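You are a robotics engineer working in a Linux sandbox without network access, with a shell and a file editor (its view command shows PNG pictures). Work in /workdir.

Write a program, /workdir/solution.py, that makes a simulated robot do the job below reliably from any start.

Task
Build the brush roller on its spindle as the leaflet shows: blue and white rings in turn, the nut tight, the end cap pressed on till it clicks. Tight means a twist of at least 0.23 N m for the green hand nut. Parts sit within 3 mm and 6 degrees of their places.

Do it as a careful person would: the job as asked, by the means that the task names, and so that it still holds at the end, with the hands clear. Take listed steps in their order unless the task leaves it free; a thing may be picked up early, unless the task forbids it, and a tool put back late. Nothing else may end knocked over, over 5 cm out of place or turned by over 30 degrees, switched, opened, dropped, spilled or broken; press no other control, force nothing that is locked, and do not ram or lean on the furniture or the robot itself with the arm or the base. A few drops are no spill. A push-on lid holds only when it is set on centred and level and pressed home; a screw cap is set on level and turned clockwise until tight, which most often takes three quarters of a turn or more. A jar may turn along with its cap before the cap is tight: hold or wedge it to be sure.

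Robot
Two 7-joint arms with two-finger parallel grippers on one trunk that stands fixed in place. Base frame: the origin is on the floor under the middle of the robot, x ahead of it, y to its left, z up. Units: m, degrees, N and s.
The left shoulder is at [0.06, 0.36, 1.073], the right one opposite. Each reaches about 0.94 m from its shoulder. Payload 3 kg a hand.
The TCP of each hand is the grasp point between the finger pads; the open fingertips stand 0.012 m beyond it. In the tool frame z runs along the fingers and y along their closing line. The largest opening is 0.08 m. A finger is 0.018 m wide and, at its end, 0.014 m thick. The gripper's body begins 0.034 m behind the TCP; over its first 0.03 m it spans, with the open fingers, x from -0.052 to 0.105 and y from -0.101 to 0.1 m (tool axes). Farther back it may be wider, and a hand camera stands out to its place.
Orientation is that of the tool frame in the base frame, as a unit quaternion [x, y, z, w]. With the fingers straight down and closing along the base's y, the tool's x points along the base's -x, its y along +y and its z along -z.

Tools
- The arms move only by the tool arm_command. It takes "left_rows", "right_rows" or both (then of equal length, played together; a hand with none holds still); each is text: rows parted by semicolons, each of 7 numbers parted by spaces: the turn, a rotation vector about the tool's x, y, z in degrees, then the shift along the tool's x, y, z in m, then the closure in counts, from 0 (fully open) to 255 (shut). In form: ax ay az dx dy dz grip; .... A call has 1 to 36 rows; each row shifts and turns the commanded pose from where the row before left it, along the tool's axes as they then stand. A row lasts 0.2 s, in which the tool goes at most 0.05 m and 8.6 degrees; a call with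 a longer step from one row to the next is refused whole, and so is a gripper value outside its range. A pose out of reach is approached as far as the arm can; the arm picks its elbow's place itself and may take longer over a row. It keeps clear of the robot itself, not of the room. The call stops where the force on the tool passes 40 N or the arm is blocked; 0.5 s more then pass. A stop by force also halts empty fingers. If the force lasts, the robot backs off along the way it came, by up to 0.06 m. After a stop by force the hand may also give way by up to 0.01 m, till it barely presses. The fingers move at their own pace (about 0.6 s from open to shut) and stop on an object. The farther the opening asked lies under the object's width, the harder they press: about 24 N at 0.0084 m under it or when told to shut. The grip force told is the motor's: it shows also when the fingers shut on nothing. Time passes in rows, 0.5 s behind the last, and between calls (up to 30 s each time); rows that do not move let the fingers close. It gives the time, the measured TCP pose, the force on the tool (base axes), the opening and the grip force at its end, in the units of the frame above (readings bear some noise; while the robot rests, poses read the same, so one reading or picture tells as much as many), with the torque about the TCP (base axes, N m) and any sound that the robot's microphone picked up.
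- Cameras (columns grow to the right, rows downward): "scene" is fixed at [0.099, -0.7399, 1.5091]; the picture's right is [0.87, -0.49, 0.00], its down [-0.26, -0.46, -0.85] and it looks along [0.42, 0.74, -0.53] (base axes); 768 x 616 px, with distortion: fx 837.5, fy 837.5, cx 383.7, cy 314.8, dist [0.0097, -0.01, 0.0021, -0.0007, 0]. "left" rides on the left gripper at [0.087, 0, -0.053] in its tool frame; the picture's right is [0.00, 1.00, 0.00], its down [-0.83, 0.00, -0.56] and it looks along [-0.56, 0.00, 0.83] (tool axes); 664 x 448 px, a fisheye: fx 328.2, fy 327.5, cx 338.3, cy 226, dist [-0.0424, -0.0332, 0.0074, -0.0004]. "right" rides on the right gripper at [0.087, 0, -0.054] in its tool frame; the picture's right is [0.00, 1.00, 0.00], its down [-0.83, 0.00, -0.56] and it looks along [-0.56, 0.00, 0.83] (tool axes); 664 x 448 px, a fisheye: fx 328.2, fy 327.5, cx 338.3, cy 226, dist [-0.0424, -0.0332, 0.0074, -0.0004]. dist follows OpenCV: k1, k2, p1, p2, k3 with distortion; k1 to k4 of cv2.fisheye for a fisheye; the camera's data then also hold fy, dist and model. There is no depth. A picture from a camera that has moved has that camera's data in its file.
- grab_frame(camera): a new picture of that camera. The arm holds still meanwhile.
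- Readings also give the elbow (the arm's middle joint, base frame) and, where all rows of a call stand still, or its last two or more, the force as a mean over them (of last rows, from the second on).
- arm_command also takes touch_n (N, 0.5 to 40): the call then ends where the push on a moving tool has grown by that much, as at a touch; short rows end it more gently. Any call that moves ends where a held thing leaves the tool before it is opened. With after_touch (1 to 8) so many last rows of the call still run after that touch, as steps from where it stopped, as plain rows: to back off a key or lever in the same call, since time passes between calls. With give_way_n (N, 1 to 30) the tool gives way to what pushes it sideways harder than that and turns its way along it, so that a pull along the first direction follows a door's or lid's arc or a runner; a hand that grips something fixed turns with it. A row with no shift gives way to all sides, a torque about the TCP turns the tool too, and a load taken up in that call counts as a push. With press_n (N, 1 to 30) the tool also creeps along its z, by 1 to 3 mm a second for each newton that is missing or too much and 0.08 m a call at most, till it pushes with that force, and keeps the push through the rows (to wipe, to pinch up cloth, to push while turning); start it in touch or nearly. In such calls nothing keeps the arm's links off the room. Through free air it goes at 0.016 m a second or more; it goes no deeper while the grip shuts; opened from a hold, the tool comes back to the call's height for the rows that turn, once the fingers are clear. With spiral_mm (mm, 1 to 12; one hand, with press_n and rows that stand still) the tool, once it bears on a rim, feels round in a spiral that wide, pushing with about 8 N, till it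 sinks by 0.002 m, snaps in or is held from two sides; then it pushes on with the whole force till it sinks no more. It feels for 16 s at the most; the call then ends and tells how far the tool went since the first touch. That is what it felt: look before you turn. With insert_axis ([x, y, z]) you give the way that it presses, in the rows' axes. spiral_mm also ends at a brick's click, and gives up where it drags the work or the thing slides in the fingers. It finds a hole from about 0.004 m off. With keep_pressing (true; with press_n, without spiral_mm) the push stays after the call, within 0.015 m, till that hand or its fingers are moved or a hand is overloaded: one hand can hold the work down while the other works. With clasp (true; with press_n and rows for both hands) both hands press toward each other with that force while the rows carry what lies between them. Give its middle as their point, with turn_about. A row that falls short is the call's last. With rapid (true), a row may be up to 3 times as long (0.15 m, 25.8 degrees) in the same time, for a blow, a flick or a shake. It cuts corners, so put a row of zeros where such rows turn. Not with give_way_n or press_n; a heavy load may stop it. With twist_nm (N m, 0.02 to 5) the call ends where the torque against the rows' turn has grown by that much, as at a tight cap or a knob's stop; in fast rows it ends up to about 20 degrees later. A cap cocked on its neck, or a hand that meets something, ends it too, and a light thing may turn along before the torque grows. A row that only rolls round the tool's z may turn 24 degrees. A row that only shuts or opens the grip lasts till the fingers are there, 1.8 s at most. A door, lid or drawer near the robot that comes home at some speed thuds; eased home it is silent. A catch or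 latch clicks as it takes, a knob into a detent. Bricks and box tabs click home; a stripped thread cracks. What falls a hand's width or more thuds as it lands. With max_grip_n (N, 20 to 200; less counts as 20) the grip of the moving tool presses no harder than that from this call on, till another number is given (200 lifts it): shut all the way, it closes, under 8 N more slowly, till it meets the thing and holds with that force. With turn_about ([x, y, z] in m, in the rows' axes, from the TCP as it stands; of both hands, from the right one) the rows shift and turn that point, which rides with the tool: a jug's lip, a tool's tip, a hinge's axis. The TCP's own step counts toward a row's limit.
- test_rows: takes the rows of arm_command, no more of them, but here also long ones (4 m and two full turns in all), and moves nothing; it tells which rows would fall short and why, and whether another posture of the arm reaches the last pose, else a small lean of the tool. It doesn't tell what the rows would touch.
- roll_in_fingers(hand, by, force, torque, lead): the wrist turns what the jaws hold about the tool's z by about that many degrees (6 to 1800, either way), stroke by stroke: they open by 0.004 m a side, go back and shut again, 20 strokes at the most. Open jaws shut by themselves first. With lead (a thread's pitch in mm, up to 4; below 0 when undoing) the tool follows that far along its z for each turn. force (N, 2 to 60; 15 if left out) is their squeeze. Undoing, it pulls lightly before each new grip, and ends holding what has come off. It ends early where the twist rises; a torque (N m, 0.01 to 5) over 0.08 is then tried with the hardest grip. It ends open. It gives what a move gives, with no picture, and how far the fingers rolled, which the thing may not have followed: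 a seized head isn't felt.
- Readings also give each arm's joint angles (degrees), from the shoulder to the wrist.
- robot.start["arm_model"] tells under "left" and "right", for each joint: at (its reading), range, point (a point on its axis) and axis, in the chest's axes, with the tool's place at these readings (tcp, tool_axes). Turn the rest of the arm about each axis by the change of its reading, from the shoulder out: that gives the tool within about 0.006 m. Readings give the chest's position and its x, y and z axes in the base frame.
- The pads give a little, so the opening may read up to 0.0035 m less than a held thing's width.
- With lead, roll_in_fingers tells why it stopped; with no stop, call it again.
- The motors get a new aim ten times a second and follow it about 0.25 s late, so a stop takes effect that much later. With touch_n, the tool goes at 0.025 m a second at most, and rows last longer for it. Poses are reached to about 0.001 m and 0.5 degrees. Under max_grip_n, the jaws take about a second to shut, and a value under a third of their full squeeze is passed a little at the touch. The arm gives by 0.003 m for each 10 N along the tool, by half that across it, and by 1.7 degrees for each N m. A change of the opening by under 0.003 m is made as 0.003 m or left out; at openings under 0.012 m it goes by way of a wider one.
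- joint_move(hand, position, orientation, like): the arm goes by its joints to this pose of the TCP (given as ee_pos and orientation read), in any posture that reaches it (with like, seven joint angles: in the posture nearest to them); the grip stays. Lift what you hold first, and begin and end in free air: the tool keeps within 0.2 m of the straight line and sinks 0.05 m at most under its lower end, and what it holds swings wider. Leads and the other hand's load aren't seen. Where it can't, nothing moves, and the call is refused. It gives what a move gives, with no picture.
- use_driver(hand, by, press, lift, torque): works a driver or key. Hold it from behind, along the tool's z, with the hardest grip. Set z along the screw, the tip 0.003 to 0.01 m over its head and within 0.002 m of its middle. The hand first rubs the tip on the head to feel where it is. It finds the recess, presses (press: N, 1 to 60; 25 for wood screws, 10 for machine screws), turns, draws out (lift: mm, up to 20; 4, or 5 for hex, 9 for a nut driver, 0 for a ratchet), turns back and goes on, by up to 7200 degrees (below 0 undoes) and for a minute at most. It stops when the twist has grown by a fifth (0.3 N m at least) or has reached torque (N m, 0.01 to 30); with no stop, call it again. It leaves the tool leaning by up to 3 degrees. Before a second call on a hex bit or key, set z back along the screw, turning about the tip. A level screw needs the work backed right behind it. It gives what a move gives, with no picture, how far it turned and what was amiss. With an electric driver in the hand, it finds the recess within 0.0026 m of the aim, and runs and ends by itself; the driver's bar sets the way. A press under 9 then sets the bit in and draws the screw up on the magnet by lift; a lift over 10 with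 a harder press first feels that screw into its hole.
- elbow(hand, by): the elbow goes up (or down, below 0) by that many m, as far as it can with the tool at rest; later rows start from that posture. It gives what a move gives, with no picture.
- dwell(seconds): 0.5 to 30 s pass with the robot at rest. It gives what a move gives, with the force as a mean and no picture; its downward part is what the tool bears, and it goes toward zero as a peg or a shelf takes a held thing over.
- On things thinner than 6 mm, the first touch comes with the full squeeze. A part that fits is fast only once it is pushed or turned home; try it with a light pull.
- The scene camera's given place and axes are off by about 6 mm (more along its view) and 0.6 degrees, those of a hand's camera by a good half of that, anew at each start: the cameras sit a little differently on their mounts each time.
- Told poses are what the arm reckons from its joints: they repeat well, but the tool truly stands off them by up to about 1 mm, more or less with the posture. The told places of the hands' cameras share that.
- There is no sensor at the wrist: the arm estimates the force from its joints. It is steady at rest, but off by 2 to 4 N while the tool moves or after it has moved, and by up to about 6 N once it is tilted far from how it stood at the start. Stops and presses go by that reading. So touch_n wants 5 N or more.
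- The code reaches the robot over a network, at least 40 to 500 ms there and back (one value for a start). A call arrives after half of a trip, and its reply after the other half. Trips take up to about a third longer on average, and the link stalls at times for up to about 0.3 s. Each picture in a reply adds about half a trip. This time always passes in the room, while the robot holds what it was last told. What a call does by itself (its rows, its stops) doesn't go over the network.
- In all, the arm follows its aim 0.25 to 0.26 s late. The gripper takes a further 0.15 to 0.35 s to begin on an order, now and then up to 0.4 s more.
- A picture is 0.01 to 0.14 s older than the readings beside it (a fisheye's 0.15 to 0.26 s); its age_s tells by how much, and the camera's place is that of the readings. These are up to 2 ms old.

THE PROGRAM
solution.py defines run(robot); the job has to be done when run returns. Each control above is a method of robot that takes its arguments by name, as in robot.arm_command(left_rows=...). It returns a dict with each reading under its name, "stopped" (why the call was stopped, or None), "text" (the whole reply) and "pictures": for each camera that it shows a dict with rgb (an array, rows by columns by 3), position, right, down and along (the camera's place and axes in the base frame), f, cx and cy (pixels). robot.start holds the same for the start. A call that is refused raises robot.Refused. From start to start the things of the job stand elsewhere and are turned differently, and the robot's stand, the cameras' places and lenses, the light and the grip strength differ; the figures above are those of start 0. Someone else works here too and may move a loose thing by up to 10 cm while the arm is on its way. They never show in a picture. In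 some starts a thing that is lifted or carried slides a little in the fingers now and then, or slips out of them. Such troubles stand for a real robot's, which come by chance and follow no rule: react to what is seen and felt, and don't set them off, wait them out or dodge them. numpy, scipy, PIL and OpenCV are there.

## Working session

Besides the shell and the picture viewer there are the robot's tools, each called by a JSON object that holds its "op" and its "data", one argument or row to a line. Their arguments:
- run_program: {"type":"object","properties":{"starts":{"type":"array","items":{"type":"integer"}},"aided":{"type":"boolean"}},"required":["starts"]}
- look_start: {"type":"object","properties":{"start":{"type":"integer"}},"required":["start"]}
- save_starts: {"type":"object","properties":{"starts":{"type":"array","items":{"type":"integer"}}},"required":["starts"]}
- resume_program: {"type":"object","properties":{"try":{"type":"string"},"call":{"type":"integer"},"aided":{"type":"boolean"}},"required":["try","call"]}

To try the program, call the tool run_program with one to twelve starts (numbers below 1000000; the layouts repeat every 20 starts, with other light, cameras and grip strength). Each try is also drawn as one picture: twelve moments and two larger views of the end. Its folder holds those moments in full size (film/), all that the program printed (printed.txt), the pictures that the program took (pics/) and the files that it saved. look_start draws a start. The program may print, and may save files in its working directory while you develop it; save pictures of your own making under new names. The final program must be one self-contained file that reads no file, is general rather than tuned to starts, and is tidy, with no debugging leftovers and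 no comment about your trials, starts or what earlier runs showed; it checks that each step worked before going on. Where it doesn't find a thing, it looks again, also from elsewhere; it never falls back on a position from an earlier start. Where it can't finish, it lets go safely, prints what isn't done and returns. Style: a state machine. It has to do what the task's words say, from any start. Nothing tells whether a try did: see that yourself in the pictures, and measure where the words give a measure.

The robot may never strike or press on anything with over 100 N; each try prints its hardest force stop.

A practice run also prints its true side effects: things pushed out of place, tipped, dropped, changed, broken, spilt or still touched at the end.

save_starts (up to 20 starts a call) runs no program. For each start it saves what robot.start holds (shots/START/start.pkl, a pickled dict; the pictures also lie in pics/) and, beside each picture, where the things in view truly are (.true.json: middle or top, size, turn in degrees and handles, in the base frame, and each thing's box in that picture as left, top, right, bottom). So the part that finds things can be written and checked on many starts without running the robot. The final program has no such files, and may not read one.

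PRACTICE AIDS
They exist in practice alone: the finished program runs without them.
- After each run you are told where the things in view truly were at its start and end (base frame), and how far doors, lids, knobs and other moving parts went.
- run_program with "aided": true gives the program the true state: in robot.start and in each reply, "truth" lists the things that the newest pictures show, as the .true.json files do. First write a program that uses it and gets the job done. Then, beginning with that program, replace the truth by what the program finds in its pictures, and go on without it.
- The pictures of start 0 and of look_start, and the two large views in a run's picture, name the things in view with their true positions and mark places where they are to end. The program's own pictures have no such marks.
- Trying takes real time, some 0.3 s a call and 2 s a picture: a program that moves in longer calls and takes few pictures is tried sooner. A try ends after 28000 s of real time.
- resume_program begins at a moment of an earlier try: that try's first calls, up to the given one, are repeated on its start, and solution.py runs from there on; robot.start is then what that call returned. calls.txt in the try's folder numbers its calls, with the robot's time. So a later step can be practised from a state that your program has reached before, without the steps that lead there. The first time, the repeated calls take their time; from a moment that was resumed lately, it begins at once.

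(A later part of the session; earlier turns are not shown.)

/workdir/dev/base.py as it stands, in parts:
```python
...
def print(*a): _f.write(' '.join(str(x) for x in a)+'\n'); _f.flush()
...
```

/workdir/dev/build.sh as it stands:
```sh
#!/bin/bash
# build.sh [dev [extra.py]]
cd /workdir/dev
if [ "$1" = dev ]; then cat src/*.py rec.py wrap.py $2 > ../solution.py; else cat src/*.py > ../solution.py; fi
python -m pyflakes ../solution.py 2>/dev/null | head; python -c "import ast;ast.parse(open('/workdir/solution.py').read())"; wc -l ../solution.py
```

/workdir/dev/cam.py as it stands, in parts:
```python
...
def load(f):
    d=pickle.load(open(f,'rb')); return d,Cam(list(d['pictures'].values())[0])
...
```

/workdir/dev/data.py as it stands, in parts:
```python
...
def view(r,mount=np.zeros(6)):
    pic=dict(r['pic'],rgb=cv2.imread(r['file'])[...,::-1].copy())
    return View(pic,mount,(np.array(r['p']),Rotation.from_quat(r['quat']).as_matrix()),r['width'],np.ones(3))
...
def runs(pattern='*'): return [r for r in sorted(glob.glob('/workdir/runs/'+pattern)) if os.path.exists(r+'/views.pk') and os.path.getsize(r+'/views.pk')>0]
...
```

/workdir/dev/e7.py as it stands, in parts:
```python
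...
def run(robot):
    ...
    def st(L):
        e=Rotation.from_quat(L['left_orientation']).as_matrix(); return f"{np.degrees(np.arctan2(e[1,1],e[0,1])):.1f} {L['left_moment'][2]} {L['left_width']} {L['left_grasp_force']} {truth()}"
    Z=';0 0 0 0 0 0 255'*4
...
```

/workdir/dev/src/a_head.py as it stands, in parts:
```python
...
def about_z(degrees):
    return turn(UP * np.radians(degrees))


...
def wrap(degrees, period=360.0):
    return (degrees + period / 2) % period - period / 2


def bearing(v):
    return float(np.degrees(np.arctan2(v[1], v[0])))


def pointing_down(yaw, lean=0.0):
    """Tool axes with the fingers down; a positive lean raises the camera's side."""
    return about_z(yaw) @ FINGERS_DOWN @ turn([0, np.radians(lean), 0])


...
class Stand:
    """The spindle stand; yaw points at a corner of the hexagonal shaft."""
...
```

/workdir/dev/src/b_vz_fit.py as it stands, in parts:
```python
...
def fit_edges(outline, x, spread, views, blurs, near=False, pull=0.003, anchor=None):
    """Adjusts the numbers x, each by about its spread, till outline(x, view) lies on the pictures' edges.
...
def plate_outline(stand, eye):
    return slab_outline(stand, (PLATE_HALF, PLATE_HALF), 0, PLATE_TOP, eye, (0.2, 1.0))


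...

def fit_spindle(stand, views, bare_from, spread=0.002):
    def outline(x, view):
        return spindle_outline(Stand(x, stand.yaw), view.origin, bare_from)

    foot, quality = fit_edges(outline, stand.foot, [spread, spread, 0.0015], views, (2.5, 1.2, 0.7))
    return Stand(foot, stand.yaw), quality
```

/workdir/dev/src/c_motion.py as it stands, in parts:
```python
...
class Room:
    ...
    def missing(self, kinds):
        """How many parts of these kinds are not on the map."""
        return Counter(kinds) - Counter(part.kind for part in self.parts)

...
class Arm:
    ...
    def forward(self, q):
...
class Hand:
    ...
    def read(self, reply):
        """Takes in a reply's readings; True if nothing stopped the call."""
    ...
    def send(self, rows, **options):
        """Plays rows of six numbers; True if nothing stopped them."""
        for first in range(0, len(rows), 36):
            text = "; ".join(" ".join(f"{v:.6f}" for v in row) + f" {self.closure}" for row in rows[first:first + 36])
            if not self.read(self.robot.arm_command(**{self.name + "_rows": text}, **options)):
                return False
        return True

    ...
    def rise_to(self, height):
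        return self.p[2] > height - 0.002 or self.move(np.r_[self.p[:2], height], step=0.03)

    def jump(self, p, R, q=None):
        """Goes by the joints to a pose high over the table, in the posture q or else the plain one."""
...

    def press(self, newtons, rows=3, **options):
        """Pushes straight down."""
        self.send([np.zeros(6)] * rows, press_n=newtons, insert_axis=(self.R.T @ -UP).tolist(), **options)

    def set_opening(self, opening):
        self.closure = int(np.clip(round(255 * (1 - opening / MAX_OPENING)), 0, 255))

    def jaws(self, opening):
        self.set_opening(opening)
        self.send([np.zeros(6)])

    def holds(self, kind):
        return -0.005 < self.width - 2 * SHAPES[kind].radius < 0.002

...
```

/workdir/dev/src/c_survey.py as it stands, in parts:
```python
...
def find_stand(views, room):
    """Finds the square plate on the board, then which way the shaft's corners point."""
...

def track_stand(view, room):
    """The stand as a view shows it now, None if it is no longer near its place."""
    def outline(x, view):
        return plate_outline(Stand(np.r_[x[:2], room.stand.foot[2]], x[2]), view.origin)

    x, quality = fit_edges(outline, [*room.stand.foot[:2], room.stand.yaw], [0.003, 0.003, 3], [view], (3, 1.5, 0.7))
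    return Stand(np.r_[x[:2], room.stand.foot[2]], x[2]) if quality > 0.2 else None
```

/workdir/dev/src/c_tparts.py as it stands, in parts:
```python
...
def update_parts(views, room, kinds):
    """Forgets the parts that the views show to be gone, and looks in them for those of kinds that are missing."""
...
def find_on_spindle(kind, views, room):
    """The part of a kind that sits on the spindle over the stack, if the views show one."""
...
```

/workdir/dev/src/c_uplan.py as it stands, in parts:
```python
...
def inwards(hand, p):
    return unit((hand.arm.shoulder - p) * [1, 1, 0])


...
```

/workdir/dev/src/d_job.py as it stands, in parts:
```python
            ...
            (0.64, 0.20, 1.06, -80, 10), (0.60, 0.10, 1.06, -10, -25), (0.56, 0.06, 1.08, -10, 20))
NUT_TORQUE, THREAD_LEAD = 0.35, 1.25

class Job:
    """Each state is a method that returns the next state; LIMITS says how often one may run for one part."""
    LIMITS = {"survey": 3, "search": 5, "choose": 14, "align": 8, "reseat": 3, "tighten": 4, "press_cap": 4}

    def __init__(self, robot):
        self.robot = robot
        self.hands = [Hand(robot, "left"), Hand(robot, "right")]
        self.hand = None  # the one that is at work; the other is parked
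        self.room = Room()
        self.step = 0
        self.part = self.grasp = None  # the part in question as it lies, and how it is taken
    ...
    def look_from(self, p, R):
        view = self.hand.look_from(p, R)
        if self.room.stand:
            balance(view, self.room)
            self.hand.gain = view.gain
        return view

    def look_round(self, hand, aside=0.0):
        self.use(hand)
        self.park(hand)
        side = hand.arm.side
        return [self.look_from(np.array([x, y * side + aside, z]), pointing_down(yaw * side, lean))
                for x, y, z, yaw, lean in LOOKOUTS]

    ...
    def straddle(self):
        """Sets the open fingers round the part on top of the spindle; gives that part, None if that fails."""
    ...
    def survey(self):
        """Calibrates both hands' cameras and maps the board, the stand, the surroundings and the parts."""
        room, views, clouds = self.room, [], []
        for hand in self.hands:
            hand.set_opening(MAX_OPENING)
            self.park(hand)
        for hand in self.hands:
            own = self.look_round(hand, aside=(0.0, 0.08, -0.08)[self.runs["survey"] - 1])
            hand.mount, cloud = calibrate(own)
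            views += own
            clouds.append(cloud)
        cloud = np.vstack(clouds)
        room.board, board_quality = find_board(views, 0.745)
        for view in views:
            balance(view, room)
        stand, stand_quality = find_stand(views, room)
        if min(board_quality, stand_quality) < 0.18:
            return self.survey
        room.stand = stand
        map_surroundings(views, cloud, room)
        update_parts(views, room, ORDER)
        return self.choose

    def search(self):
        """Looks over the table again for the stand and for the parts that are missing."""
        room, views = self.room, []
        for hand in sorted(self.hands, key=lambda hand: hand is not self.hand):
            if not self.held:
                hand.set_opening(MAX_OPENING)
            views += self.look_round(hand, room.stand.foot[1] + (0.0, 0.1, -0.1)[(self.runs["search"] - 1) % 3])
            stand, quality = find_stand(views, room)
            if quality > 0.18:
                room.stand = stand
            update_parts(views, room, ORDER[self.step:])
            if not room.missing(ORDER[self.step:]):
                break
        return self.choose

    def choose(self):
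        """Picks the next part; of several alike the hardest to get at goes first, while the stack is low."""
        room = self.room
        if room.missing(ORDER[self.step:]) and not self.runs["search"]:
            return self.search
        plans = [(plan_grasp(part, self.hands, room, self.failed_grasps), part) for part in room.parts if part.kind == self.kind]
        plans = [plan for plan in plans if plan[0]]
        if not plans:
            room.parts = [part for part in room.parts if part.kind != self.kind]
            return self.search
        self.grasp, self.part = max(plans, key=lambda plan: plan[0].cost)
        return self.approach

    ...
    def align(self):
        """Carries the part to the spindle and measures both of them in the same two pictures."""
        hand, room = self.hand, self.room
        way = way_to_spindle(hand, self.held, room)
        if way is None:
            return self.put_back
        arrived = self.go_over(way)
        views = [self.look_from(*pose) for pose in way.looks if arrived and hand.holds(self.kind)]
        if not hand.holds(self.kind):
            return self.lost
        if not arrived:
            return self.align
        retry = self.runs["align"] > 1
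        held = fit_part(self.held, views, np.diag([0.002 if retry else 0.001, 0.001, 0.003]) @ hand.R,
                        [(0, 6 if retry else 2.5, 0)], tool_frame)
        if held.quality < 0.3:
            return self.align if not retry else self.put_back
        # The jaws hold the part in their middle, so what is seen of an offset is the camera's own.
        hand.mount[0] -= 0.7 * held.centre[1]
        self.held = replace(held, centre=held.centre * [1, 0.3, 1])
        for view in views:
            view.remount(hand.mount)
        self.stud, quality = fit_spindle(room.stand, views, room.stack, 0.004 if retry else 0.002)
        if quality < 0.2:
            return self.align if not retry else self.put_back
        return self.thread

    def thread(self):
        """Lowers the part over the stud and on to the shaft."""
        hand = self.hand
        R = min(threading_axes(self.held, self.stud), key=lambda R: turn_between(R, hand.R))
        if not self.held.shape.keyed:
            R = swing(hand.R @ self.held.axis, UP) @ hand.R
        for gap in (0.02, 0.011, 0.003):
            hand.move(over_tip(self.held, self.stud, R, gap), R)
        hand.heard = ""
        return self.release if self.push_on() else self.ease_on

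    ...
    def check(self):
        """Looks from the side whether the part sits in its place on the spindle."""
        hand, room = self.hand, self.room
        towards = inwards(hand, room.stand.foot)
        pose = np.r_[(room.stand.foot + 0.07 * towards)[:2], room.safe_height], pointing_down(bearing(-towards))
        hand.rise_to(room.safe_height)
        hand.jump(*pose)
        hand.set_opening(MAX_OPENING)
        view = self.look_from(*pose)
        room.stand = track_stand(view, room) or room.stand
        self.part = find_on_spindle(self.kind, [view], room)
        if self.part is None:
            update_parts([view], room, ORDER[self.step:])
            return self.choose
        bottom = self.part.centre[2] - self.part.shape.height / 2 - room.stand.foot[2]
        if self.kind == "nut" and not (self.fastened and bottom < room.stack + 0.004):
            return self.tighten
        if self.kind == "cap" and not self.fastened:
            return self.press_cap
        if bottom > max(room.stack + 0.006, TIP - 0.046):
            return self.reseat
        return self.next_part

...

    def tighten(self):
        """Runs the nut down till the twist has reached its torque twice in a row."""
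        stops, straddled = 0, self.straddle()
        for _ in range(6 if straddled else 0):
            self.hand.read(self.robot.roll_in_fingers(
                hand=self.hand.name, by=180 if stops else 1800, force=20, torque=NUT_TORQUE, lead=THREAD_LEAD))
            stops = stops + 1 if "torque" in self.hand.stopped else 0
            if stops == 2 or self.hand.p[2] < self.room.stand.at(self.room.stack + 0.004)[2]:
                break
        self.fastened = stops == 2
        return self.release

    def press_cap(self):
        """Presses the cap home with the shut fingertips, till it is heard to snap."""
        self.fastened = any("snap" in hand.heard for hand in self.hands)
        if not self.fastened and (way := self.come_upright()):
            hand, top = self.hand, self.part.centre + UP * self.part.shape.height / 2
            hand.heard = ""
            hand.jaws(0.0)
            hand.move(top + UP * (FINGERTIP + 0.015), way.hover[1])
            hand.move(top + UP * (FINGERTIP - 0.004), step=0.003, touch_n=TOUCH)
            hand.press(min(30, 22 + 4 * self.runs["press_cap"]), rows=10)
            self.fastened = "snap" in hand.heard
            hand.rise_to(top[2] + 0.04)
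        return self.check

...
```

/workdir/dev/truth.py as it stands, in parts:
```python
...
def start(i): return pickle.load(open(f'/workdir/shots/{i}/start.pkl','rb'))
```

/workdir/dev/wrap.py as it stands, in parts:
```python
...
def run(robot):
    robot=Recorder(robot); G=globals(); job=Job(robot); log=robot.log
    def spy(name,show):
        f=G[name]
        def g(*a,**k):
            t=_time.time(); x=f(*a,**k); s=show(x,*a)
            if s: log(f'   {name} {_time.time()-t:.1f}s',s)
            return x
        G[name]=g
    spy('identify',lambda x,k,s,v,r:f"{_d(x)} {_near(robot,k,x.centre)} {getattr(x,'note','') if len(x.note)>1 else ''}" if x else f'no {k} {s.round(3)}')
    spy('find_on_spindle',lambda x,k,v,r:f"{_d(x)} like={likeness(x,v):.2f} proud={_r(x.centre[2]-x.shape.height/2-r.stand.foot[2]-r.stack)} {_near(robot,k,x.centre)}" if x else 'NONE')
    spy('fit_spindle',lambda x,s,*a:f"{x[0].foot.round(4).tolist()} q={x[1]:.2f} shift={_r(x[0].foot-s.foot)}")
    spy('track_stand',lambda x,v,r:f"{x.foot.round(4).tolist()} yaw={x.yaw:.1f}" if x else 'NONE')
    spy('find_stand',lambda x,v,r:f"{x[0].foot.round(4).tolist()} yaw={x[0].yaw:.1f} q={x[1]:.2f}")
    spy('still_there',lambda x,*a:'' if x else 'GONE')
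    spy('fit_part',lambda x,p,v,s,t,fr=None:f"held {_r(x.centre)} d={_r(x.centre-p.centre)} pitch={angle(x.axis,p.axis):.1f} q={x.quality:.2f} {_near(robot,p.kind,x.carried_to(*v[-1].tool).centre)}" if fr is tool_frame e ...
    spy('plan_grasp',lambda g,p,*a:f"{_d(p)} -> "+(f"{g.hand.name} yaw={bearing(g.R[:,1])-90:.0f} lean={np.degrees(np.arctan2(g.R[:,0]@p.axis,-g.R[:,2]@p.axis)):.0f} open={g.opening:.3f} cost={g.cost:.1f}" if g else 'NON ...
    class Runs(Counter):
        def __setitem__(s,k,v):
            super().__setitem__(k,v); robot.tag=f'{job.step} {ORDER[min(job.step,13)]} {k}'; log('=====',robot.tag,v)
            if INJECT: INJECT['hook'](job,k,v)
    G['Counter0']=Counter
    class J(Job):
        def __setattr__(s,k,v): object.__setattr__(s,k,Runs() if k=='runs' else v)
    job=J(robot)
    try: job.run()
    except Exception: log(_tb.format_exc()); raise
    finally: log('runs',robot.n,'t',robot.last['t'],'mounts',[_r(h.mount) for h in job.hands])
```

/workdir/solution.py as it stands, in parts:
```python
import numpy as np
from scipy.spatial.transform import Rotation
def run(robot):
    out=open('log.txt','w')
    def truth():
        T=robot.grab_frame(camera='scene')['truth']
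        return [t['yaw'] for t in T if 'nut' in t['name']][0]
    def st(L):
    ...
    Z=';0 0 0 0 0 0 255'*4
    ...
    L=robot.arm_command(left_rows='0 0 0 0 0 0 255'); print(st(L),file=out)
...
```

```bash
cd /workdir/dev && python - <<'E'
p='/workdir/dev/src/c_survey.py'; s=open(p).read()
old=s[s.index("def track_stand("):]
s=s.replace(old,'''def track_stand(views, room):
    """The stand as its plate shows it in the views, None if it is no longer near its place."""
    def outline(x, view):
        return plate_outline(Stand(np.r_[x[:2], room.stand.foot[2]], x[2]), view.origin)

    x, quality = fit_edges(outline, [*room.stand.foot[:2], room.stand.yaw], [0.003, 0.003, 3], views, (3, 1.5, 0.7))
    if quality < 0.2:
        return None
    moved = np.linalg.norm(x[:2] - room.stand.foot[:2]) > 0.003
    return Stand(np.r_[x[:2], room.stand.foot[2]] if moved else room.stand.foot, x[2])


def find_stud(views, room):
    """The stand as its stud shows it from close by, None unless the plate bears that out."""
    stand = track_stand(views, room)
    if stand is None:
        return None
    stud, quality = fit_spindle(stand, views, room.stack)
    return stud if quality > 0.2 and np.linalg.norm(stud.foot - stand.foot) < 0.005 else None
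''')
open(p,'w').write(s)

p='/workdir/dev/src/b_vz_fit.py'; s=open(p).read()
s=s.replace("def fit_spindle(stand, views, bare_from, spread=0.002):","def fit_spindle(stand, views, bare_from):").replace("[spread, spread, 0.0015]","[0.002, 0.002, 0.0015]")
open(p,'w').write(s)

p='/workdir/dev/src/c_motion.py'; s=open(p).read()
s=s.replace('''    def press(self, newtons''','''    def roll(self, degrees, step, **options):
        """Turns the tool about its own z; True if nothing stopped it."""
        count = int(np.ceil(abs(degrees) / step))
        return self.send([[0, 0, degrees / count, 0, 0, 0] for _ in range(count)], **options)

    def rolled(self):
        """How far the wrist stands turned about the tool's z from the middle of its range."""
        sense = np.sign(self.arm.forward(self.q)[3][6] @ self.R[:, 2])
        return np.degrees(self.q[6] - self.arm.limits[6].mean()) * sense

    def press(self, newtons''')
open(p,'w').write(s)

p='/workdir/dev/src/d_job.py'; s=open(p).read()
s=s.replace("NUT_TORQUE, THREAD_LEAD = 0.35, 1.25","TIGHT, THREAD_LEAD = 0.23, 1.25  # N m, mm")
old=s[s.index("    def search(self):"):s.index("    def choose(self):")]
s=s.replace(old,'''    def search(self):
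        """Looks over the table again for the stand and for the parts that are missing."""
        room, views, loose = self.room, [], ORDER[self.step + bool(self.held):]
        for hand in [self.hand] if self.held else sorted(self.hands, key=lambda hand: hand is not self.hand):
            if not self.held:
                hand.set_opening(MAX_OPENING)
            views += self.look_round(hand, room.stand.foot[1] + (0.0, 0.1, -0.1)[(self.runs["search"] - 1) % 3])
            stand, quality = find_stand(views, room)
            if quality > 0.18:
                room.stand = stand
            update_parts(views, room, loose)
            if not room.missing(loose):
                break
        return self.align if self.held else self.choose

''')
old=s[s.index("        self.stud, quality = fit_spindle("):s.index("    def thread(self):")]
s=s.replace(old,'''        self.stud = find_stud(views, room)
        if self.stud is None:
            return self.search
        room.stand = replace(self.stud, foot=np.r_[self.stud.foot[:2], room.stand.foot[2]])
        return self.thread

''')
s=s.replace("room.stand = track_stand(view, room) or room.stand","room.stand = track_stand([view], room) or find_stand([view], room)[0]")
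old=s[s.index("    def tighten(self):"):s.index("    def press_cap(self):")]
s=s.replace(old,'''    def tighten(self):
        """Runs the nut down till the twist rises, then turns it on as hard as the grip allows."""
        if self.straddle():
            hand = self.hand
            for _ in range(5):
                reply = self.robot.roll_in_fingers(hand=hand.name, by=1800, force=20, torque=1.3 * TIGHT, lead=THREAD_LEAD)
                if not hand.read(reply) or hand.p[2] < self.room.stand.at(self.room.stack + 0.005)[2]:
                    break
            hand.roll(-90 - hand.rolled(), 20)
            hand.jaws(0.0)
            self.fastened = not hand.roll(80, 3, twist_nm=TIGHT) and hand.holds("nut")
            hand.roll(100, 3, twist_nm=0.3)
        return self.release

''')
open(p,'w').write(s)
p='/workdir/dev/wrap.py'; s=open(p).read()
s=s.replace("    spy('find_stand'","    spy('find_stud',lambda x,*a:'' if x else 'NONE')\n    spy('find_stand'")
open(p,'w').write(s)
p='/workdir/dev/rec.py'; s=open(p).read()
s=s.replace("""w={L[h+'_width']}\"""","""w={L[h+'_width']} g={L[h+'_grasp_force']}\"""")
open(p,'w').write(s)
E
grep -n "g={L" rec.py | wc -l; ./build.sh dev; python - <<'E'
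import pickle
s=pickle.load(open('/workdir/runs/009_start20/start.pk','rb'))
print(s['arm_model']['left']['range'],s['arm_model']['right']['range'])
E
```

```text
1
1678 ../solution.py
[[-164.0, 164.0], [-99.0, 99.0], [-164.0, 164.0], [6.0, 174.0], [-164.0, 164.0], [-33.0, 179.0], [-209.0, 119.0]] [[-164.0, 164.0], [-99.0, 99.0], [-164.0, 164.0], [6.0, 174.0], [-164.0, 164.0], [-33.0, 179.0], [-209.0, 119.0]]
```

```bash
cd /workdir/dev && python - <<'E'
p='/workdir/dev/src/d_job.py'; s=open(p).read()
old=s[s.index("    def search(self):"):s.index("    def choose(self):")]
s=s.replace(old,'''    def search(self):
        """Looks over the table again for the parts that are missing."""
        room, views = self.room, []
        for hand in sorted(self.hands, key=lambda hand: hand is not self.hand):
            hand.set_opening(MAX_OPENING)
            views += self.look_round(hand, room.stand.foot[1] + ASIDES[self.runs["search"] % 3 - 1])
            room.stand = track_stand(views, room) or room.stand
            update_parts(views, room, ORDER[self.step:])
            if not room.missing(ORDER[self.step:]):
                break
        return self.choose

    def seek_stand(self):
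        """Looks over the table for the stand, which is not where it was."""
        room = self.room
        stand, quality = find_stand(self.look_round(self.hand, room.stand.foot[1] + ASIDES[self.runs["seek_stand"] % 3 - 1]), room)
        if quality < 0.2:
            return self.seek_stand
        room.stand = stand
        return self.align if self.held else self.check

''')
s=s.replace("""        if self.stud is None:
            return self.search
""","""        if self.stud is None:
            return self.seek_stand
""")
s=s.replace('aside=(0.0, 0.08, -0.08)[self.runs["survey"] - 1])','ASIDES[self.runs["survey"] - 1])')
s=s.replace("TIGHT, THREAD_LEAD","ASIDES = (0.0, 0.1, -0.1)  # how far they are shifted along y at each new attempt\nTIGHT, THREAD_LEAD")
s=s.replace('"search": 5,','"search": 5, "seek_stand": 4,')
s=s.replace("def look_round(self, hand, aside=0.0):","def look_round(self, hand, aside):")
old=s[s.index('        towards = inwards(hand, room.stand.foot)\n'):s.index("        bottom = self.part.centre[2]")]
s=s.replace(old,'''        hand.set_opening(MAX_OPENING)
        hand.rise_to(room.safe_height)
        views = []
        for yaw in (0, 40, -40):
            towards = about_z(yaw) @ inwards(hand, room.stand.foot)
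            pose = np.r_[(room.stand.foot + 0.07 * towards)[:2], room.safe_height], pointing_down(bearing(-towards))
            hand.jump(*pose)
            views.append(self.look_from(*pose))
            stand = track_stand(views, room)
            if stand is None:
                return self.seek_stand
            room.stand = stand
            self.part = find_on_spindle(self.kind, views[-1:], room)
            if self.part:
                break
        else:
            update_parts(views, room, ORDER[self.step:])
            return self.choose
''')
open(p,'w').write(s)
E
./build.sh dev
```

```text
1692 ../solution.py
```

{"op": "run_program", "data": {
  "starts": [43,57,66,71,69,79],
  "aided": true
}}

```text
start 43: the program ran to its end; ended at 741 s after 429 calls; force stops 0; side effects: none; picture: runs/012_start43/film.png
truly, at the start (base frame, m): yellow drive cog middle [0.751, 0.167, 0.756], turned 93.0 degrees; stiff blue brush ring middle [0.619, 0.426, 0.755], turned 89.0 degrees; orange spacer middle [0.472, 0.391, 0.746], turned -74.0 degrees; soft white brush ring middle [0.577, -0.203, 0.758], turned 79.0 degrees; orange spacer middle [0.495, 0.148, 0.754], turned 3.0 degrees; stiff blue brush ring middle [0.595, 0.202, 0.758], turned -15.0 degrees; orange spacer middle [0.673, -0.206, 0.756], turned -135.0 degrees; soft white brush ring middle [0.551, -0.039, 0.758], turned 31.0 degrees; orange spacer middle [0.665, -0.043, 0.756], turned -21.0 degrees; stiff blue brush ring middle [0.47, 0.3, 0.748], turned -83.0 degrees; black guard disc middle [0.719, -0.113, 0.754], turned -19.0 degrees; brass bush middle [0.526, 0.368, 0.756], turned -115.0 degrees; green hand nut middle [0.742, 0.025, 0.757], turned -157.0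 degrees; red end cap middle [0.732, -0.198, 0.757], turned -33.0 degrees; spindle stand middle [0.64, 0.085, 0.861], turned -90.0 degrees; scrubber roller kit board middle [0.64, 0.085, 0.745], turned -90.0 degrees
truly, at the end (base frame, m): yellow drive cog middle [0.64, 0.085, 0.792], turned 90.0 degrees; stiff blue brush ring middle [0.64, 0.085, 0.806], turned -30.0 degrees; orange spacer middle [0.641, 0.085, 0.903], turned -94.0 degrees; soft white brush ring middle [0.64, 0.085, 0.834], turned 90.0 degrees; orange spacer middle [0.64, 0.085, 0.82], turned 0.0 degrees; stiff blue brush ring middle [0.64, 0.084, 0.861], turned -30.0 degrees; orange spacer middle [0.641, 0.085, 0.875], turned -94.0 degrees; soft white brush ring middle [0.64, 0.085, 0.889], turned 31.0 degrees; orange spacer middle [0.64, 0.084, 0.847], turned -41.0 degrees; stiff blue brush ring middle [0.64, 0.085, 0.917], turned -90.0 degrees; black guard disc middle [0.64, 0.084, 0.929], turned -29.0 degrees; brass bush middle [0.641, 0.085, 0.943], turned -135.0 degrees; green hand nut middle [0.64, 0.085, 0.956], turned -160.0 degrees; red end cap middle [0.64, 0.085, 0.972], turned 45.0 degrees
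Step 1: the yellow drive cog is on.
Step 2: the blue brush ring is on.
Step 3: the orange spacer is on.
Step 4: the white brush ring is on.
Step 5: the orange spacer is on.
Step 6: the blue brush ring is on.
Step 7: the orange spacer is on.
Step 8: the white brush ring is on.
Step 9: the orange spacer is on.
Step 10: the blue brush ring is on.
Step 11: the black guard disc is on.
Step 12: the brass bush is on.
Step 13: the green hand nut is on.
Step 14: the red end cap is on.
The brush roller is built.

start 57: the program ran to its end; ended at 791 s after 419 calls; force stops 0; side effects: none; picture: runs/012_start57/film.png
truly, at the start (base frame, m): yellow drive cog middle [0.555, 0.179, 0.756], turned -155.0 degrees; stiff blue brush ring middle [0.642, 0.334, 0.758], turned -26.0 degrees; orange spacer middle [0.713, 0.316, 0.756], turned 70.0 degrees; soft white brush ring middle [0.584, 0.076, 0.758], turned -171.0 degrees; orange spacer middle [0.724, 0.385, 0.756], turned -96.0 degrees; stiff blue brush ring middle [0.803, 0.156, 0.758], turned -94.0 degrees; orange spacer middle [0.789, -0.151, 0.756], turned -169.0 degrees; soft white brush ring middle [0.628, -0.147, 0.758], turned 2.0 degrees; orange spacer middle [0.732, -0.194, 0.756], turned -42.0 degrees; stiff blue brush ring middle [0.801, 0.307, 0.758], turned 95.0 degrees; black guard disc middle [0.674, -0.047, 0.754], turned -91.0 degrees; brass bush middle [0.739, 0.26, 0.756], turned -58.0 degrees; green hand nut middle [0.706, -0.115, 0.757], turned -1.0 degrees; red end cap middle [0.793, 0.039, 0.757], turned 136.0 degrees; spindle stand middle [0.69, 0.085, 0.861], turned -90.0 degrees; scrubber roller kit board middle [0.69, 0.085, 0.745], turned -90.0 degrees
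truly, at the end (base frame, m): yellow drive cog middle [0.69, 0.085, 0.792], turned -150.0 degrees; stiff blue brush ring middle [0.69, 0.085, 0.917], turned -31.0 degrees; orange spacer middle [0.69, 0.085, 0.847], turned 50.0 degrees; soft white brush ring middle [0.69, 0.085, 0.889], turned -30.0 degrees; orange spacer middle [0.69, 0.086, 0.903], turned -116.0 degrees; stiff blue brush ring middle [0.691, 0.085, 0.806], turned -90.0 degrees; orange spacer middle [0.69, 0.085, 0.875], turned -30.0 degrees; soft white brush ring middle [0.69, 0.085, 0.834], turned 150.0 degrees; orange spacer middle [0.69, 0.085, 0.82], turned 139.0 degrees; stiff blue brush ring middle [0.69, 0.085, 0.861], turned 90.0 degrees; black guard disc middle [0.69, 0.085, 0.929], turned 29.0 degrees; brass bush middle [0.69, 0.085, 0.943], turned -78.0 degrees; green hand nut middle [0.69, 0.085, 0.956], turned 122.0 degrees; red end cap middle [0.69, 0.085, 0.972], turned 155.0 degrees
Step 1: the yellow drive cog is on.
Step 2: the blue brush ring is on.
Step 3: the orange spacer is on.
Step 4: the white brush ring is on.
Step 5: the orange spacer is on.
Step 6: the blue brush ring is on.
Step 7: the orange spacer is on.
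Step 8: the white brush ring is on.
Step 9: the orange spacer is on.
Step 10: the blue brush ring is on.
Step 11: the black guard disc is on.
Step 12: the brass bush is on.
Step 13: the green hand nut is on.
Step 14: the red end cap is on.
The brush roller is built.

start 66: the program ran to its end; ended at 1094 s after 523 calls; force stops 0; side effects: none; picture: runs/012_start66/film.png
truly, at the start (base frame, m): yellow drive cog middle [0.66, 0.271, 0.756], turned -79.0 degrees; stiff blue brush ring middle [0.546, 0.219, 0.758], turned 14.0 degrees; orange spacer middle [0.474, 0.103, 0.746], turned -113.0 degrees; soft white brush ring middle [0.747, -0.016, 0.758], turned -12.0 degrees; orange spacer middle [0.774, 0.063, 0.756], turned -94.0 degrees; stiff blue brush ring middle [0.736, 0.236, 0.758], turned 171.0 degrees; orange spacer middle [0.552, -0.305, 0.756], turned -90.0 degrees; soft white brush ring middle [0.546, -0.185, 0.758], turned -81.0 degrees; orange spacer middle [0.664, -0.115, 0.756], turned 55.0 degrees; stiff blue brush ring middle [0.563, 0.107, 0.758], turned 142.0 degrees; black guard disc middle [0.746, -0.193, 0.754], turned 130.0 degrees; brass bush middle [0.711, 0.146, 0.756], turned -147.0 degrees; green hand nut middle [0.662, -0.204, 0.757], turned -114.0 degrees; red end cap middle [0.57, -0.112, 0.757], turned -101.0 degrees; spindle stand middle [0.64, -0.015, 0.861], turned -90.0 degrees; scrubber roller kit board middle [0.64, -0.015, 0.745], turned -90.0 degrees
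truly, at the end (base frame, m): yellow drive cog middle [0.64, -0.014, 0.792], turned -89.0 degrees; stiff blue brush ring middle [0.64, -0.015, 0.806], turned 31.0 degrees; orange spacer middle [0.64, -0.015, 0.875], turned -132.0 degrees; soft white brush ring middle [0.641, -0.015, 0.889], turned 150.0 degrees; orange spacer middle [0.64, -0.015, 0.82], turned -112.0 degrees; stiff blue brush ring middle [0.641, -0.015, 0.917], turned 150.0 degrees; orange spacer middle [0.64, -0.015, 0.903], turned -70.0 degrees; soft white brush ring middle [0.64, -0.015, 0.834], turned -89.0 degrees; orange spacer middle [0.64, -0.015, 0.847], turned 15.0 degrees; stiff blue brush ring middle [0.64, -0.015, 0.861], turned 150.0 degrees; black guard disc middle [0.641, -0.015, 0.929], turned 150.0 degrees; brass bush middle [0.64, -0.015, 0.943], turned -167.0 degrees; green hand nut middle [0.64, -0.015, 0.956], turned -117.0 degrees; red end cap middle [0.64, -0.015, 0.973], turned -101.0 degrees
Step 1: the yellow drive cog is on.
Step 2: the blue brush ring is on.
Step 3: the orange spacer is on.
Step 4: the white brush ring is on.
Step 5: the orange spacer is on.
Step 6: the blue brush ring is on.
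Step 7: the orange spacer is on.
Step 8: the white brush ring is on.
Step 9: the orange spacer is on.
Step 10: the blue brush ring is on.
Step 11: the black guard disc is on.
Step 12: the brass bush is on.
Step 13: the green hand nut is on.
Step 14: the red end cap is on.
The brush roller is built.

start 71: the program ran to its end; ended at 958 s after 457 calls; force stops 0; side effects: none; picture: runs/012_start71/film.png
truly, at the start (base frame, m): yellow drive cog middle [0.479, 0.348, 0.751], turned 1.0 degrees; stiff blue brush ring middle [0.683, 0.358, 0.758], turned 171.0 degrees; orange spacer middle [0.514, 0.281, 0.756], turned -44.0 degrees; soft white brush ring middle [0.687, -0.249, 0.758], turned -139.0 degrees; orange spacer middle [0.76, 0.135, 0.756], turned 68.0 degrees; stiff blue brush ring middle [0.758, 0.269, 0.758], turned 177.0 degrees; orange spacer middle [0.73, -0.139, 0.756], turned 70.0 degrees; soft white brush ring middle [0.568, -0.123, 0.758], turned 32.0 degrees; orange spacer middle [0.544, 0.0, 0.756], turned 31.0 degrees; stiff blue brush ring middle [0.676, 0.268, 0.758], turned -5.0 degrees; black guard disc middle [0.658, -0.104, 0.754], turned 16.0 degrees; brass bush middle [0.551, 0.166, 0.756], turned 53.0 degrees; green hand nut middle [0.76, 0.039, 0.757], turned 148.0 degrees; red end cap middle [0.789, -0.11, 0.747], turned 129.0 degrees; spindle stand middle [0.64, 0.035, 0.861], turned -90.0 degrees; scrubber roller kit board middle [0.64, 0.035, 0.745], turned -90.0 degrees
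truly, at the end (base frame, m): yellow drive cog middle [0.639, 0.036, 0.792], turned -29.0 degrees; stiff blue brush ring middle [0.64, 0.035, 0.917], turned 151.0 degrees; orange spacer middle [0.64, 0.036, 0.903], turned -30.0 degrees; soft white brush ring middle [0.64, 0.036, 0.834], turned -89.0 degrees; orange spacer middle [0.64, 0.035, 0.82], turned 72.0 degrees; stiff blue brush ring middle [0.64, 0.036, 0.861], turned 150.0 degrees; orange spacer middle [0.64, 0.035, 0.875], turned 90.0 degrees; soft white brush ring middle [0.64, 0.035, 0.889], turned 30.0 degrees; orange spacer middle [0.639, 0.035, 0.847], turned 50.0 degrees; stiff blue brush ring middle [0.64, 0.035, 0.806], turned -30.0 degrees; black guard disc middle [0.64, 0.035, 0.929], turned 31.0 degrees; brass bush middle [0.64, 0.035, 0.943], turned 53.0 degrees; green hand nut middle [0.64, 0.035, 0.956], turned 4.0 degrees; red end cap middle [0.64, 0.035, 0.972], turned 71.0 degrees
Step 1: the yellow drive cog is on.
Step 2: the blue brush ring is on.
Step 3: the orange spacer is on.
Step 4: the white brush ring is on.
Step 5: the orange spacer is on.
Step 6: the blue brush ring is on.
Step 7: the orange spacer is on.
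Step 8: the white brush ring is on.
Step 9: the orange spacer is on.
Step 10: the blue brush ring is on.
Step 11: the black guard disc is on.
Step 12: the brass bush is on.
Step 13: the green hand nut is on.
Step 14: the red end cap is on.
The brush roller is built.

start 69: the program ran to its end; ended at 1055 s after 534 calls; force stops 0; side effects: none; picture: runs/012_start69/film.png
truly, at the start (base frame, m): yellow drive cog middle [0.678, 0.287, 0.756], turned 103.0 degrees; stiff blue brush ring middle [0.468, 0.196, 0.748], turned -121.0 degrees; orange spacer middle [0.611, 0.138, 0.756], turned -18.0 degrees; soft white brush ring middle [0.535, -0.053, 0.758], turned -84.0 degrees; orange spacer middle [0.59, 0.194, 0.756], turned 151.0 degrees; stiff blue brush ring middle [0.475, 0.299, 0.753], turned -46.0 degrees; orange spacer middle [0.545, -0.215, 0.756], turned 83.0 degrees; soft white brush ring middle [0.612, -0.18, 0.758], turned 127.0 degrees; orange spacer middle [0.729, -0.203, 0.756], turned -4.0 degrees; stiff blue brush ring middle [0.763, 0.228, 0.758], turned -24.0 degrees; black guard disc middle [0.64, -0.09, 0.754], turned -90.0 degrees; brass bush middle [0.694, 0.19, 0.756], turned 6.0 degrees; green hand nut middle [0.753, -0.087, 0.757], turned -176.0 degrees; red end cap middle [0.79, -0.131, 0.747], turned 66.0 degrees; spindle stand middle [0.64, 0.035, 0.861], turned -90.0 degrees; scrubber roller kit board middle [0.64, 0.035, 0.745], turned -90.0 degrees
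truly, at the end (base frame, m): yellow drive cog middle [0.641, 0.035, 0.792], turned 90.0 degrees; stiff blue brush ring middle [0.64, 0.036, 0.861], turned -150.0 degrees; orange spacer middle [0.64, 0.035, 0.847], turned 4.0 degrees; soft white brush ring middle [0.64, 0.035, 0.834], turned -90.0 degrees; orange spacer middle [0.64, 0.035, 0.903], turned 149.0 degrees; stiff blue brush ring middle [0.64, 0.035, 0.806], turned -90.0 degrees; orange spacer middle [0.64, 0.035, 0.875], turned 109.0 degrees; soft white brush ring middle [0.64, 0.035, 0.889], turned 149.0 degrees; orange spacer middle [0.64, 0.035, 0.82], turned -4.0 degrees; stiff blue brush ring middle [0.64, 0.036, 0.917], turned -31.0 degrees; black guard disc middle [0.64, 0.036, 0.929], turned -88.0 degrees; brass bush middle [0.641, 0.035, 0.943], turned 7.0 degrees; green hand nut middle [0.64, 0.035, 0.956], turned -152.0 degrees; red end cap middle [0.816, -0.167, 0.748], turned -39.0 degrees
Step 1: the yellow drive cog is on.
Step 2: the blue brush ring is on.
Step 3: the orange spacer is on.
Step 4: the white brush ring is on.
Step 5: the orange spacer is on.
Step 6: the blue brush ring is on.
Step 7: the orange spacer is on.
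Step 8: the white brush ring is on.
Step 9: the orange spacer is on.
The blue brush ring slipped from the fingers.
The blue brush ring slipped from the fingers.
Step 10: the blue brush ring is on.
Step 11: the black guard disc is on.
Step 12: the brass bush is on.
The green hand nut slipped from the fingers.
Step 13: the green hand nut is on.
The red end cap slipped from the fingers.
Giving up after repeated attempts to search.
Not done: red end cap.

start 79: the program ran to its end; ended at 808 s after 436 calls; force stops 0; side effects: none; picture: runs/012_start79/film.png
truly, at the start (base frame, m): yellow drive cog middle [0.776, 0.335, 0.756], turned -53.0 degrees; stiff blue brush ring middle [0.54, 0.409, 0.756], turned -143.0 degrees; orange spacer middle [0.527, 0.251, 0.746], turned -29.0 degrees; soft white brush ring middle [0.602, -0.04, 0.758], turned -90.0 degrees; orange spacer middle [0.821, 0.157, 0.756], turned -18.0 degrees; stiff blue brush ring middle [0.682, 0.413, 0.758], turned -30.0 degrees; orange spacer middle [0.787, -0.081, 0.756], turned 153.0 degrees; soft white brush ring middle [0.582, -0.124, 0.758], turned -172.0 degrees; orange spacer middle [0.721, -0.164, 0.756], turned 85.0 degrees; stiff blue brush ring middle [0.676, 0.322, 0.758], turned -136.0 degrees; black guard disc middle [0.718, -0.089, 0.754], turned 160.0 degrees; brass bush middle [0.808, 0.269, 0.756], turned -93.0 degrees; green hand nut middle [0.822, 0.019, 0.757], turned -72.0 degrees; red end cap middle [0.846, -0.037, 0.747], turned 132.0 degrees; spindle stand middle [0.69, 0.085, 0.861], turned -90.0 degrees; scrubber roller kit board middle [0.69, 0.085, 0.745], turned -90.0 degrees
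truly, at the end (base frame, m): yellow drive cog middle [0.69, 0.085, 0.792], turned -90.0 degrees; stiff blue brush ring middle [0.69, 0.085, 0.861], turned -151.0 degrees; orange spacer middle [0.69, 0.085, 0.875], turned -49.0 degrees; soft white brush ring middle [0.69, 0.085, 0.834], turned 90.0 degrees; orange spacer middle [0.691, 0.085, 0.82], turned -39.0 degrees; stiff blue brush ring middle [0.691, 0.085, 0.806], turned -90.0 degrees; orange spacer middle [0.69, 0.085, 0.903], turned -68.0 degrees; soft white brush ring middle [0.691, 0.085, 0.889], turned -30.0 degrees; orange spacer middle [0.69, 0.085, 0.847], turned -155.0 degrees; stiff blue brush ring middle [0.69, 0.085, 0.917], turned -150.0 degrees; black guard disc middle [0.69, 0.085, 0.929], turned -30.0 degrees; brass bush middle [0.691, 0.085, 0.943], turned -113.0 degrees; green hand nut middle [0.69, 0.085, 0.956], turned 8.0 degrees; red end cap middle [0.69, 0.085, 0.972], turned 92.0 degrees
Step 1: the yellow drive cog is on.
Step 2: the blue brush ring is on.
Step 3: the orange spacer is on.
Step 4: the white brush ring is on.
Step 5: the orange spacer is on.
Step 6: the blue brush ring is on.
Step 7: the orange spacer is on.
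Step 8: the white brush ring is on.
Step 9: the orange spacer is on.
Step 10: the blue brush ring is on.
Step 11: the black guard disc is on.
Step 12: the brass bush is on.
Step 13: the green hand nut is on.
Step 14: the red end cap is on.
The brush roller is built.
```

```bash
cd /workdir; python dev/sumlog.py '012*' | cut -c1-600; for s in 43 57 66 71 69 79; do grep -A22 "12 nut tighten" runs/012_start$s/log.txt | grep -E "roll|twist" | sed -E 's/p=\[[^]]*, ([0-9.]+)\]/z=\1/; s/F=\[[^]]*\]//; s/.by.: 1800.*lead.: 1.25//' | cut -c1-200; echo; done
```

```text
## 012_start43 runs 429 t 741.1 mounts [[-0.4, 3.7, -4.8, -4.4, -2.0, -3.0], [-0.6, 0.6, -2.6, -3.3, -1.5, 1.0]]
   3 white choose approach (still_there none) withdraw A B
   12 nut A thread [#365 touch 0.9863] [#366 sank 0.9702] release check tighten [#383 torque 0.9594] [#386 the torque grew by the amount asked 0.9594] [#387 the torque grew by the amount asked 0.9594] release check
   13 cap A B press_cap [#422 touch 0.9936] [snap] check
   min {'find_stand': (0.41, 'cog'), 'identify': (0.4, 'white'), 'fit_part': (0.43, 'white'), 'fit_spindle': (0.33, 'spacer'), 'find_on_spindle': (0.31, 'white'), 'like': (0.82, 'white')} proud [-2.5, -1.9, -1.3, -1.1, -1.7, -1.2, -0.6, -2.0, -0.6, -1.3, -2.0, -0.7, 5.2, 5.8, -2.2, 0.0, -1.0]
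## 012_start57 runs 419 t 790.9 mounts [[-2.1, 0.8, 0.6, -1.6, 4.1, 3.7], [0.6, 2.7, -0.2, -7.5, -0.4, -4.1]]
   12 nut A B tighten [#373 torque 0.9627] [#376 the torque grew by the amount asked 0.9629] [#377 the torque grew by the amount asked 0.9629] release check
   13 cap A B press_cap [#412 touch 0.9932] [snap] check
   min {'find_stand': (0.38, 'cog'), 'identify': (0.46, 'cog'), 'fit_part': (0.38, 'disc'), 'fit_spindle': (0.29, 'spacer'), 'find_on_spindle': (0.33, 'white'), 'like': (0.76, 'white')} proud [-1.8, -0.4, -0.3, -0.8, -1.2, -0.4, -0.3, 0.2, -1.2, -2.1, -0.2, -0.7, 7.6, 8.2, -0.0, 2.6, 1.4]
## 012_start66 runs 523 t 1093.8 mounts [[2.8, -3.6, 3.5, 1.3, -0.3, -0.8], [0.4, -1.0, 4.7, -3.8, 3.3, -2.2]]
   3 white choose approach (still_there none) withdraw choose search choose approach (still_there none) withdraw A B
   4 spacer choose search A B
   7 white choose approach (still_there none) withdraw choose search choose approach (still_there none) withdraw choose approach (still_there none) withdraw choose approach (still_there none) withdraw choose search A thread [#329 touch 0.9519] [#330 sank 0.8989] release check
   12 nut A B tighten [#476 torque 0.9567] [#479 the torque grew by the amount asked 0.9565] [#480 the torque grew by the amount asked 0.9565] release check
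   13 cap A thread [#505 touch 0.9833] [#506 sank 0.9768] release check press_cap [#516 touch 0.9924] [snap] check
   min {'find_stand': (0.4, 'cog'), 'identify': (0.3, 'white'), 'fit_part': (0.42, 'white'), 'fit_spindle': (0.31, 'bush'), 'find_on_spindle': (0.33, 'white'), 'like': (0.52, 'bush')} proud [-1.2, 0.8, 0.1, -0.4, -1.0, 1.2, 0.4, -1.6, -1.8, 0.7, -1.5, 1.7, 6.1, 5.5, -1.2, 0.7, 0.8]
## 012_start69 runs 534 t 1055.3 mounts [[-3.7, -1.5, -6.9, -0.0, 3.9, 0.7], [0.9, -1.1, -6.6, -7.7, -0.9, 6.5]]
   9 blue choose approach take withdraw [#271 LEFT 1.0577] lost check (find_on_spindle none) (find_on_spindle none) (find_on_spindle none) choose approach take withdraw [#292 LEFT 0.978] lost check (find_on_spindle none) (find_on_spindle none) (find_on_spindle none) A B
   12 nut choose approach take withdraw [#391 LEFT 0.9432] lost check (find_on_spindle none) (find_on_spindle none) (find_on_spindle none) A B tighten [#438 torque 0.9605] [#441 the torque grew by the amount asked 0.9605] [#442 the torque grew by the amount asked 0.9604] release check
   13 cap choose approach take withdraw [#458 LEFT 1.0617] lost check (find_on_spindle none) (find_on_spindle none) (find_on_spindle none) choose (plan_grasp none) search choose (plan_grasp none) search choose (plan_grasp none) search choose (plan_grasp none) search choose (plan_grasp none) search choose (plan_grasp none) search
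   min {'find_stand': (0.4, 'cog'), 'identify': (0.44, 'cog'), 'fit_part': (0.42, 'white'), 'fit_spindle': (0.34, 'blue'), 'find_on_spindle': (0.32, 'white'), 'like': (0.74, 'white')} proud [0.3, 0.2, -1.1, -0.9, 0.9, -0.5, -0.4, -1.5, -0.7, -0.2, -1.8, -0.2, 5.9, 6.2, -1.6]
## 012_start71 runs 457 t 957.7 mounts [[-0.6, 3.9, 0.7, -0.3, 4.4, -1.9], [2.5, 2.3, 10.0, 2.6, 0.8, 0.0]]
   8 spacer choose approach (still_there none) withdraw choose search A B
   9 blue A thread [#301 touch 0.9498] [#302 sank 0.9381] release check
   12 nut A thread [#379 touch 0.9902] [#380 sank 0.9743] release check tighten [#397 torque 0.9618] [#400 the torque grew by the amount asked 0.9619] [#401 the torque grew by the amount asked 0.9619] release check
   13 cap choose (plan_grasp none) search A B press_cap [#450 touch 0.9922] [snap] check
   min {'find_stand': (0.41, 'cog'), 'identify': (0.39, 'cog'), 'fit_part': (0.42, 'cog'), 'fit_spindle': (0.32, 'bush'), 'find_on_spindle': (0.29, 'white'), 'like': (0.71, 'white')} proud [-1.6, -0.5, 0.2, -1.7, -1.5, -1.3, -0.5, -1.9, -1.4, -0.5, -1.1, -0.2, 7.6, 7.4, -0.1, 0.8, 0.2]
## 012_start79 runs 436 t 808.1 mounts [[-1.0, -1.0, 2.2, -0.3, -0.1, -6.3], [0.1, 0.8, -4.3, 7.3, 1.2, -1.2]]
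   3 white A thread [#127 touch 0.9508] [#128 sank 0.9385] release check
   9 blue choose approach (still_there none) withdraw A B
   12 nut A [#359 #359 joint_move REFUSED it found no way there; nothing moved ] align [#361 #361 joint_move REFUSED it found no way there; nothing moved ] align [#363 #363 joint_move REFUSED it found no way there; nothing moved ] align B tighten [#390 torque 0.96] [#393 the torque grew by the amount asked 0.9599] [#394 the torque grew by the amount asked 0.9599] release check
   13 cap A B press_cap [#429 touch 0.9929] [snap] check
   min {'find_stand': (0.38, 'cog'), 'identify': (0.43, 'cog'), 'fit_part': (0.39, 'disc'), 'fit_spindle': (0.29, 'spacer'), 'find_on_spindle': (0.31, 'white'), 'like': (0.75, 'white')} proud [-1.1, 0.7, 0.8, 0.6, 0.3, -0.0, 0.8, -0.4, -0.8, -1.5, -0.9, 0.3, 7.5, 6.8, -0.1, 1.3, 0.2]
#381 580s r roll{} z=0.9644 e=[-60.5, 0.2, 0.3]  Mz=0.06 w=0.0542 g=0.0  ['fingers rolled: 1000.0', 'strokes: 7']
#382 645s r roll{} z=0.9605 e=[-70.9, 0.1, -0.4]  Mz=0.12 w=0.054 g=0.0  ['fingers rolled: 910.0', 'strokes: 6']
#383 682s r roll{} z=0.9594 e=[68.4, 0.3, 0.2]  Mz=0.08 w=0.0535 g=0.1 STOP the twist at the wrist rose to the torque asked for ['fingers rolled: 260.0', 'strokes: 4']
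#386 686s r {'twist_nm': 0.23} z=0.9594 e=[177.8, -0.3, 0.2]  Mz=-0.22 w=0.035 g=29.3 STOP  the torque grew by the amount asked 
#387 687s r {'twist_nm': 0.3} z=0.9594 e=[176.9, -0.3, 0.1]  Mz=-0.04 w=0.035 g=29.0 STOP  the torque grew by the amount asked 

#371 629s r roll{} z=0.9654 e=[-70.5, 0.3, 0.2]  Mz=-0.04 w=0.0536 g=0.0  ['fingers rolled: 1150.0', 'strokes: 7']
#372 693s r roll{} z=0.9632 e=[-71.0, 0.0, -0.6]  Mz=-0.05 w=0.0536 g=0.1  ['fingers rolled: 900.0', 'strokes: 6']
#373 719s r roll{} z=0.9627 e=[43.4, 0.3, 0.1]  Mz=-0.04 w=0.0536 g=0.0 STOP the twist at the wrist rose to the torque asked for ['fingers rolled: 111.0', 'strokes: 3']
#376 723s r {'twist_nm': 0.23} z=0.9629 e=[172.1, -0.3, 0.0]  Mz=-0.38 w=0.0351 g=28.8 STOP  the torque grew by the amount asked 
#377 724s r {'twist_nm': 0.3} z=0.9629 e=[169.1, -0.3, 0.0]  Mz=-0.31 w=0.0345 g=29.2 STOP  the torque grew by the amount asked 

#474 925s r roll{} z=0.9613 e=[-70.5, -0.6, 0.8]  Mz=0.07 w=0.0534 g=0.1  ['fingers rolled: 1010.0', 'strokes: 7']
#475 990s r roll{} z=0.9571 e=[-70.8, -0.4, 0.6]  Mz=0.02 w=0.0526 g=0.1  ['fingers rolled: 900.0', 'strokes: 6']
#476 1027s r roll{} z=0.9567 e=[79.0, -0.5, -0.8]  Mz=0.0 w=0.0534 g=0.1 STOP the twist at the wrist rose to the torque asked for ['fingers rolled: 260.0', 'strokes: 4']
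#479 1032s r {'twist_nm': 0.23} z=0.9565 e=[168.7, 1.0, -0.3]  Mz=-0.3 w=0.0343 g=24.3 STOP  the torque grew by the amount asked 
#480 1033s r {'twist_nm': 0.3} z=0.9565 e=[168.1, 1.0, -0.3]  Mz=-0.33 w=0.0343 g=23.6 STOP  the torque grew by the amount asked 

#395 755s l roll{} z=0.9651 e=[109.3, -0.2, 0.1]  Mz=0.12 w=0.0536 g=0.1  ['fingers rolled: 1130.0', 'strokes: 7']
#396 822s l roll{} z=0.9621 e=[119.0, -0.5, -0.2]  Mz=0.03 w=0.0536 g=0.1  ['fingers rolled: 890.0', 'strokes: 6']
#397 850s l roll{} z=0.9618 e=[-158.4, 0.7, -0.2]  Mz=0.05 w=0.0536 g=0.2 STOP the twist at the wrist rose to the torque asked for ['fingers rolled: 135.0', 'strokes: 3']
#400 856s l {'twist_nm': 0.23} z=0.9619 e=[2.9, -0.7, 0.3]  Mz=-0.25 w=0.035 g=44.1 STOP  the torque grew by the amount asked 
#401 857s l {'twist_nm': 0.3} z=0.9619 e=[1.7, -0.7, 0.3]  Mz=-0.12 w=0.035 g=43.8 STOP  the torque grew by the amount asked 

#436 762s r roll{} z=0.9651 e=[-70.8, -0.3, -0.9]  Mz=-0.13 w=0.0538 g=0.1  ['fingers rolled: 1010.0', 'strokes: 7']
#437 830s r roll{} z=0.9615 e=[-71.0, 0.0, -0.6]  Mz=-0.07 w=0.0536 g=0.1  ['fingers rolled: 900.0', 'strokes: 6']
#438 867s r roll{} z=0.9605 e=[71.5, 0.6, 0.7]  Mz=-0.25 w=0.0536 g=0.1 STOP the twist at the wrist rose to the torque asked for ['fingers rolled: 260.0', 'strokes: 4']
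#441 873s r {'twist_nm': 0.23} z=0.9605 e=[174.8, -0.9, 0.3]  Mz=-0.37 w=0.0352 g=39.1 STOP  the torque grew by the amount asked 
#442 874s r {'twist_nm': 0.3} z=0.9604 e=[174.2, -1.0, 0.2]  Mz=-0.36 w=0.035 g=39.2 STOP  the torque grew by the amount asked 

#388 640s r roll{} z=0.9643 e=[-70.0, 0.1, 0.1]  Mz=0.11 w=0.0544 g=0.2  ['fingers rolled: 1150.0', 'strokes: 7']
#389 709s r roll{} z=0.9602 e=[-69.6, -0.2, -0.0]  Mz=0.17 w=0.0544 g=0.1  ['fingers rolled: 900.0', 'strokes: 6']
#390 736s r roll{} z=0.96 e=[24.3, -0.4, 0.0]  Mz=0.18 w=0.0547 g=0.1 STOP the twist at the wrist rose to the torque asked for ['fingers rolled: 111.0', 'strokes: 3']
#393 741s r {'twist_nm': 0.23} z=0.9599 e=[172.2, 0.4, -0.1]  Mz=-0.02 w=0.0343 g=43.2 STOP  the torque grew by the amount asked 
#394 742s r {'twist_nm': 0.3} z=0.9599 e=[171.7, 0.5, -0.0]  Mz=-0.08 w=0.0343 g=42.7 STOP  the torque grew by the amount asked 
```

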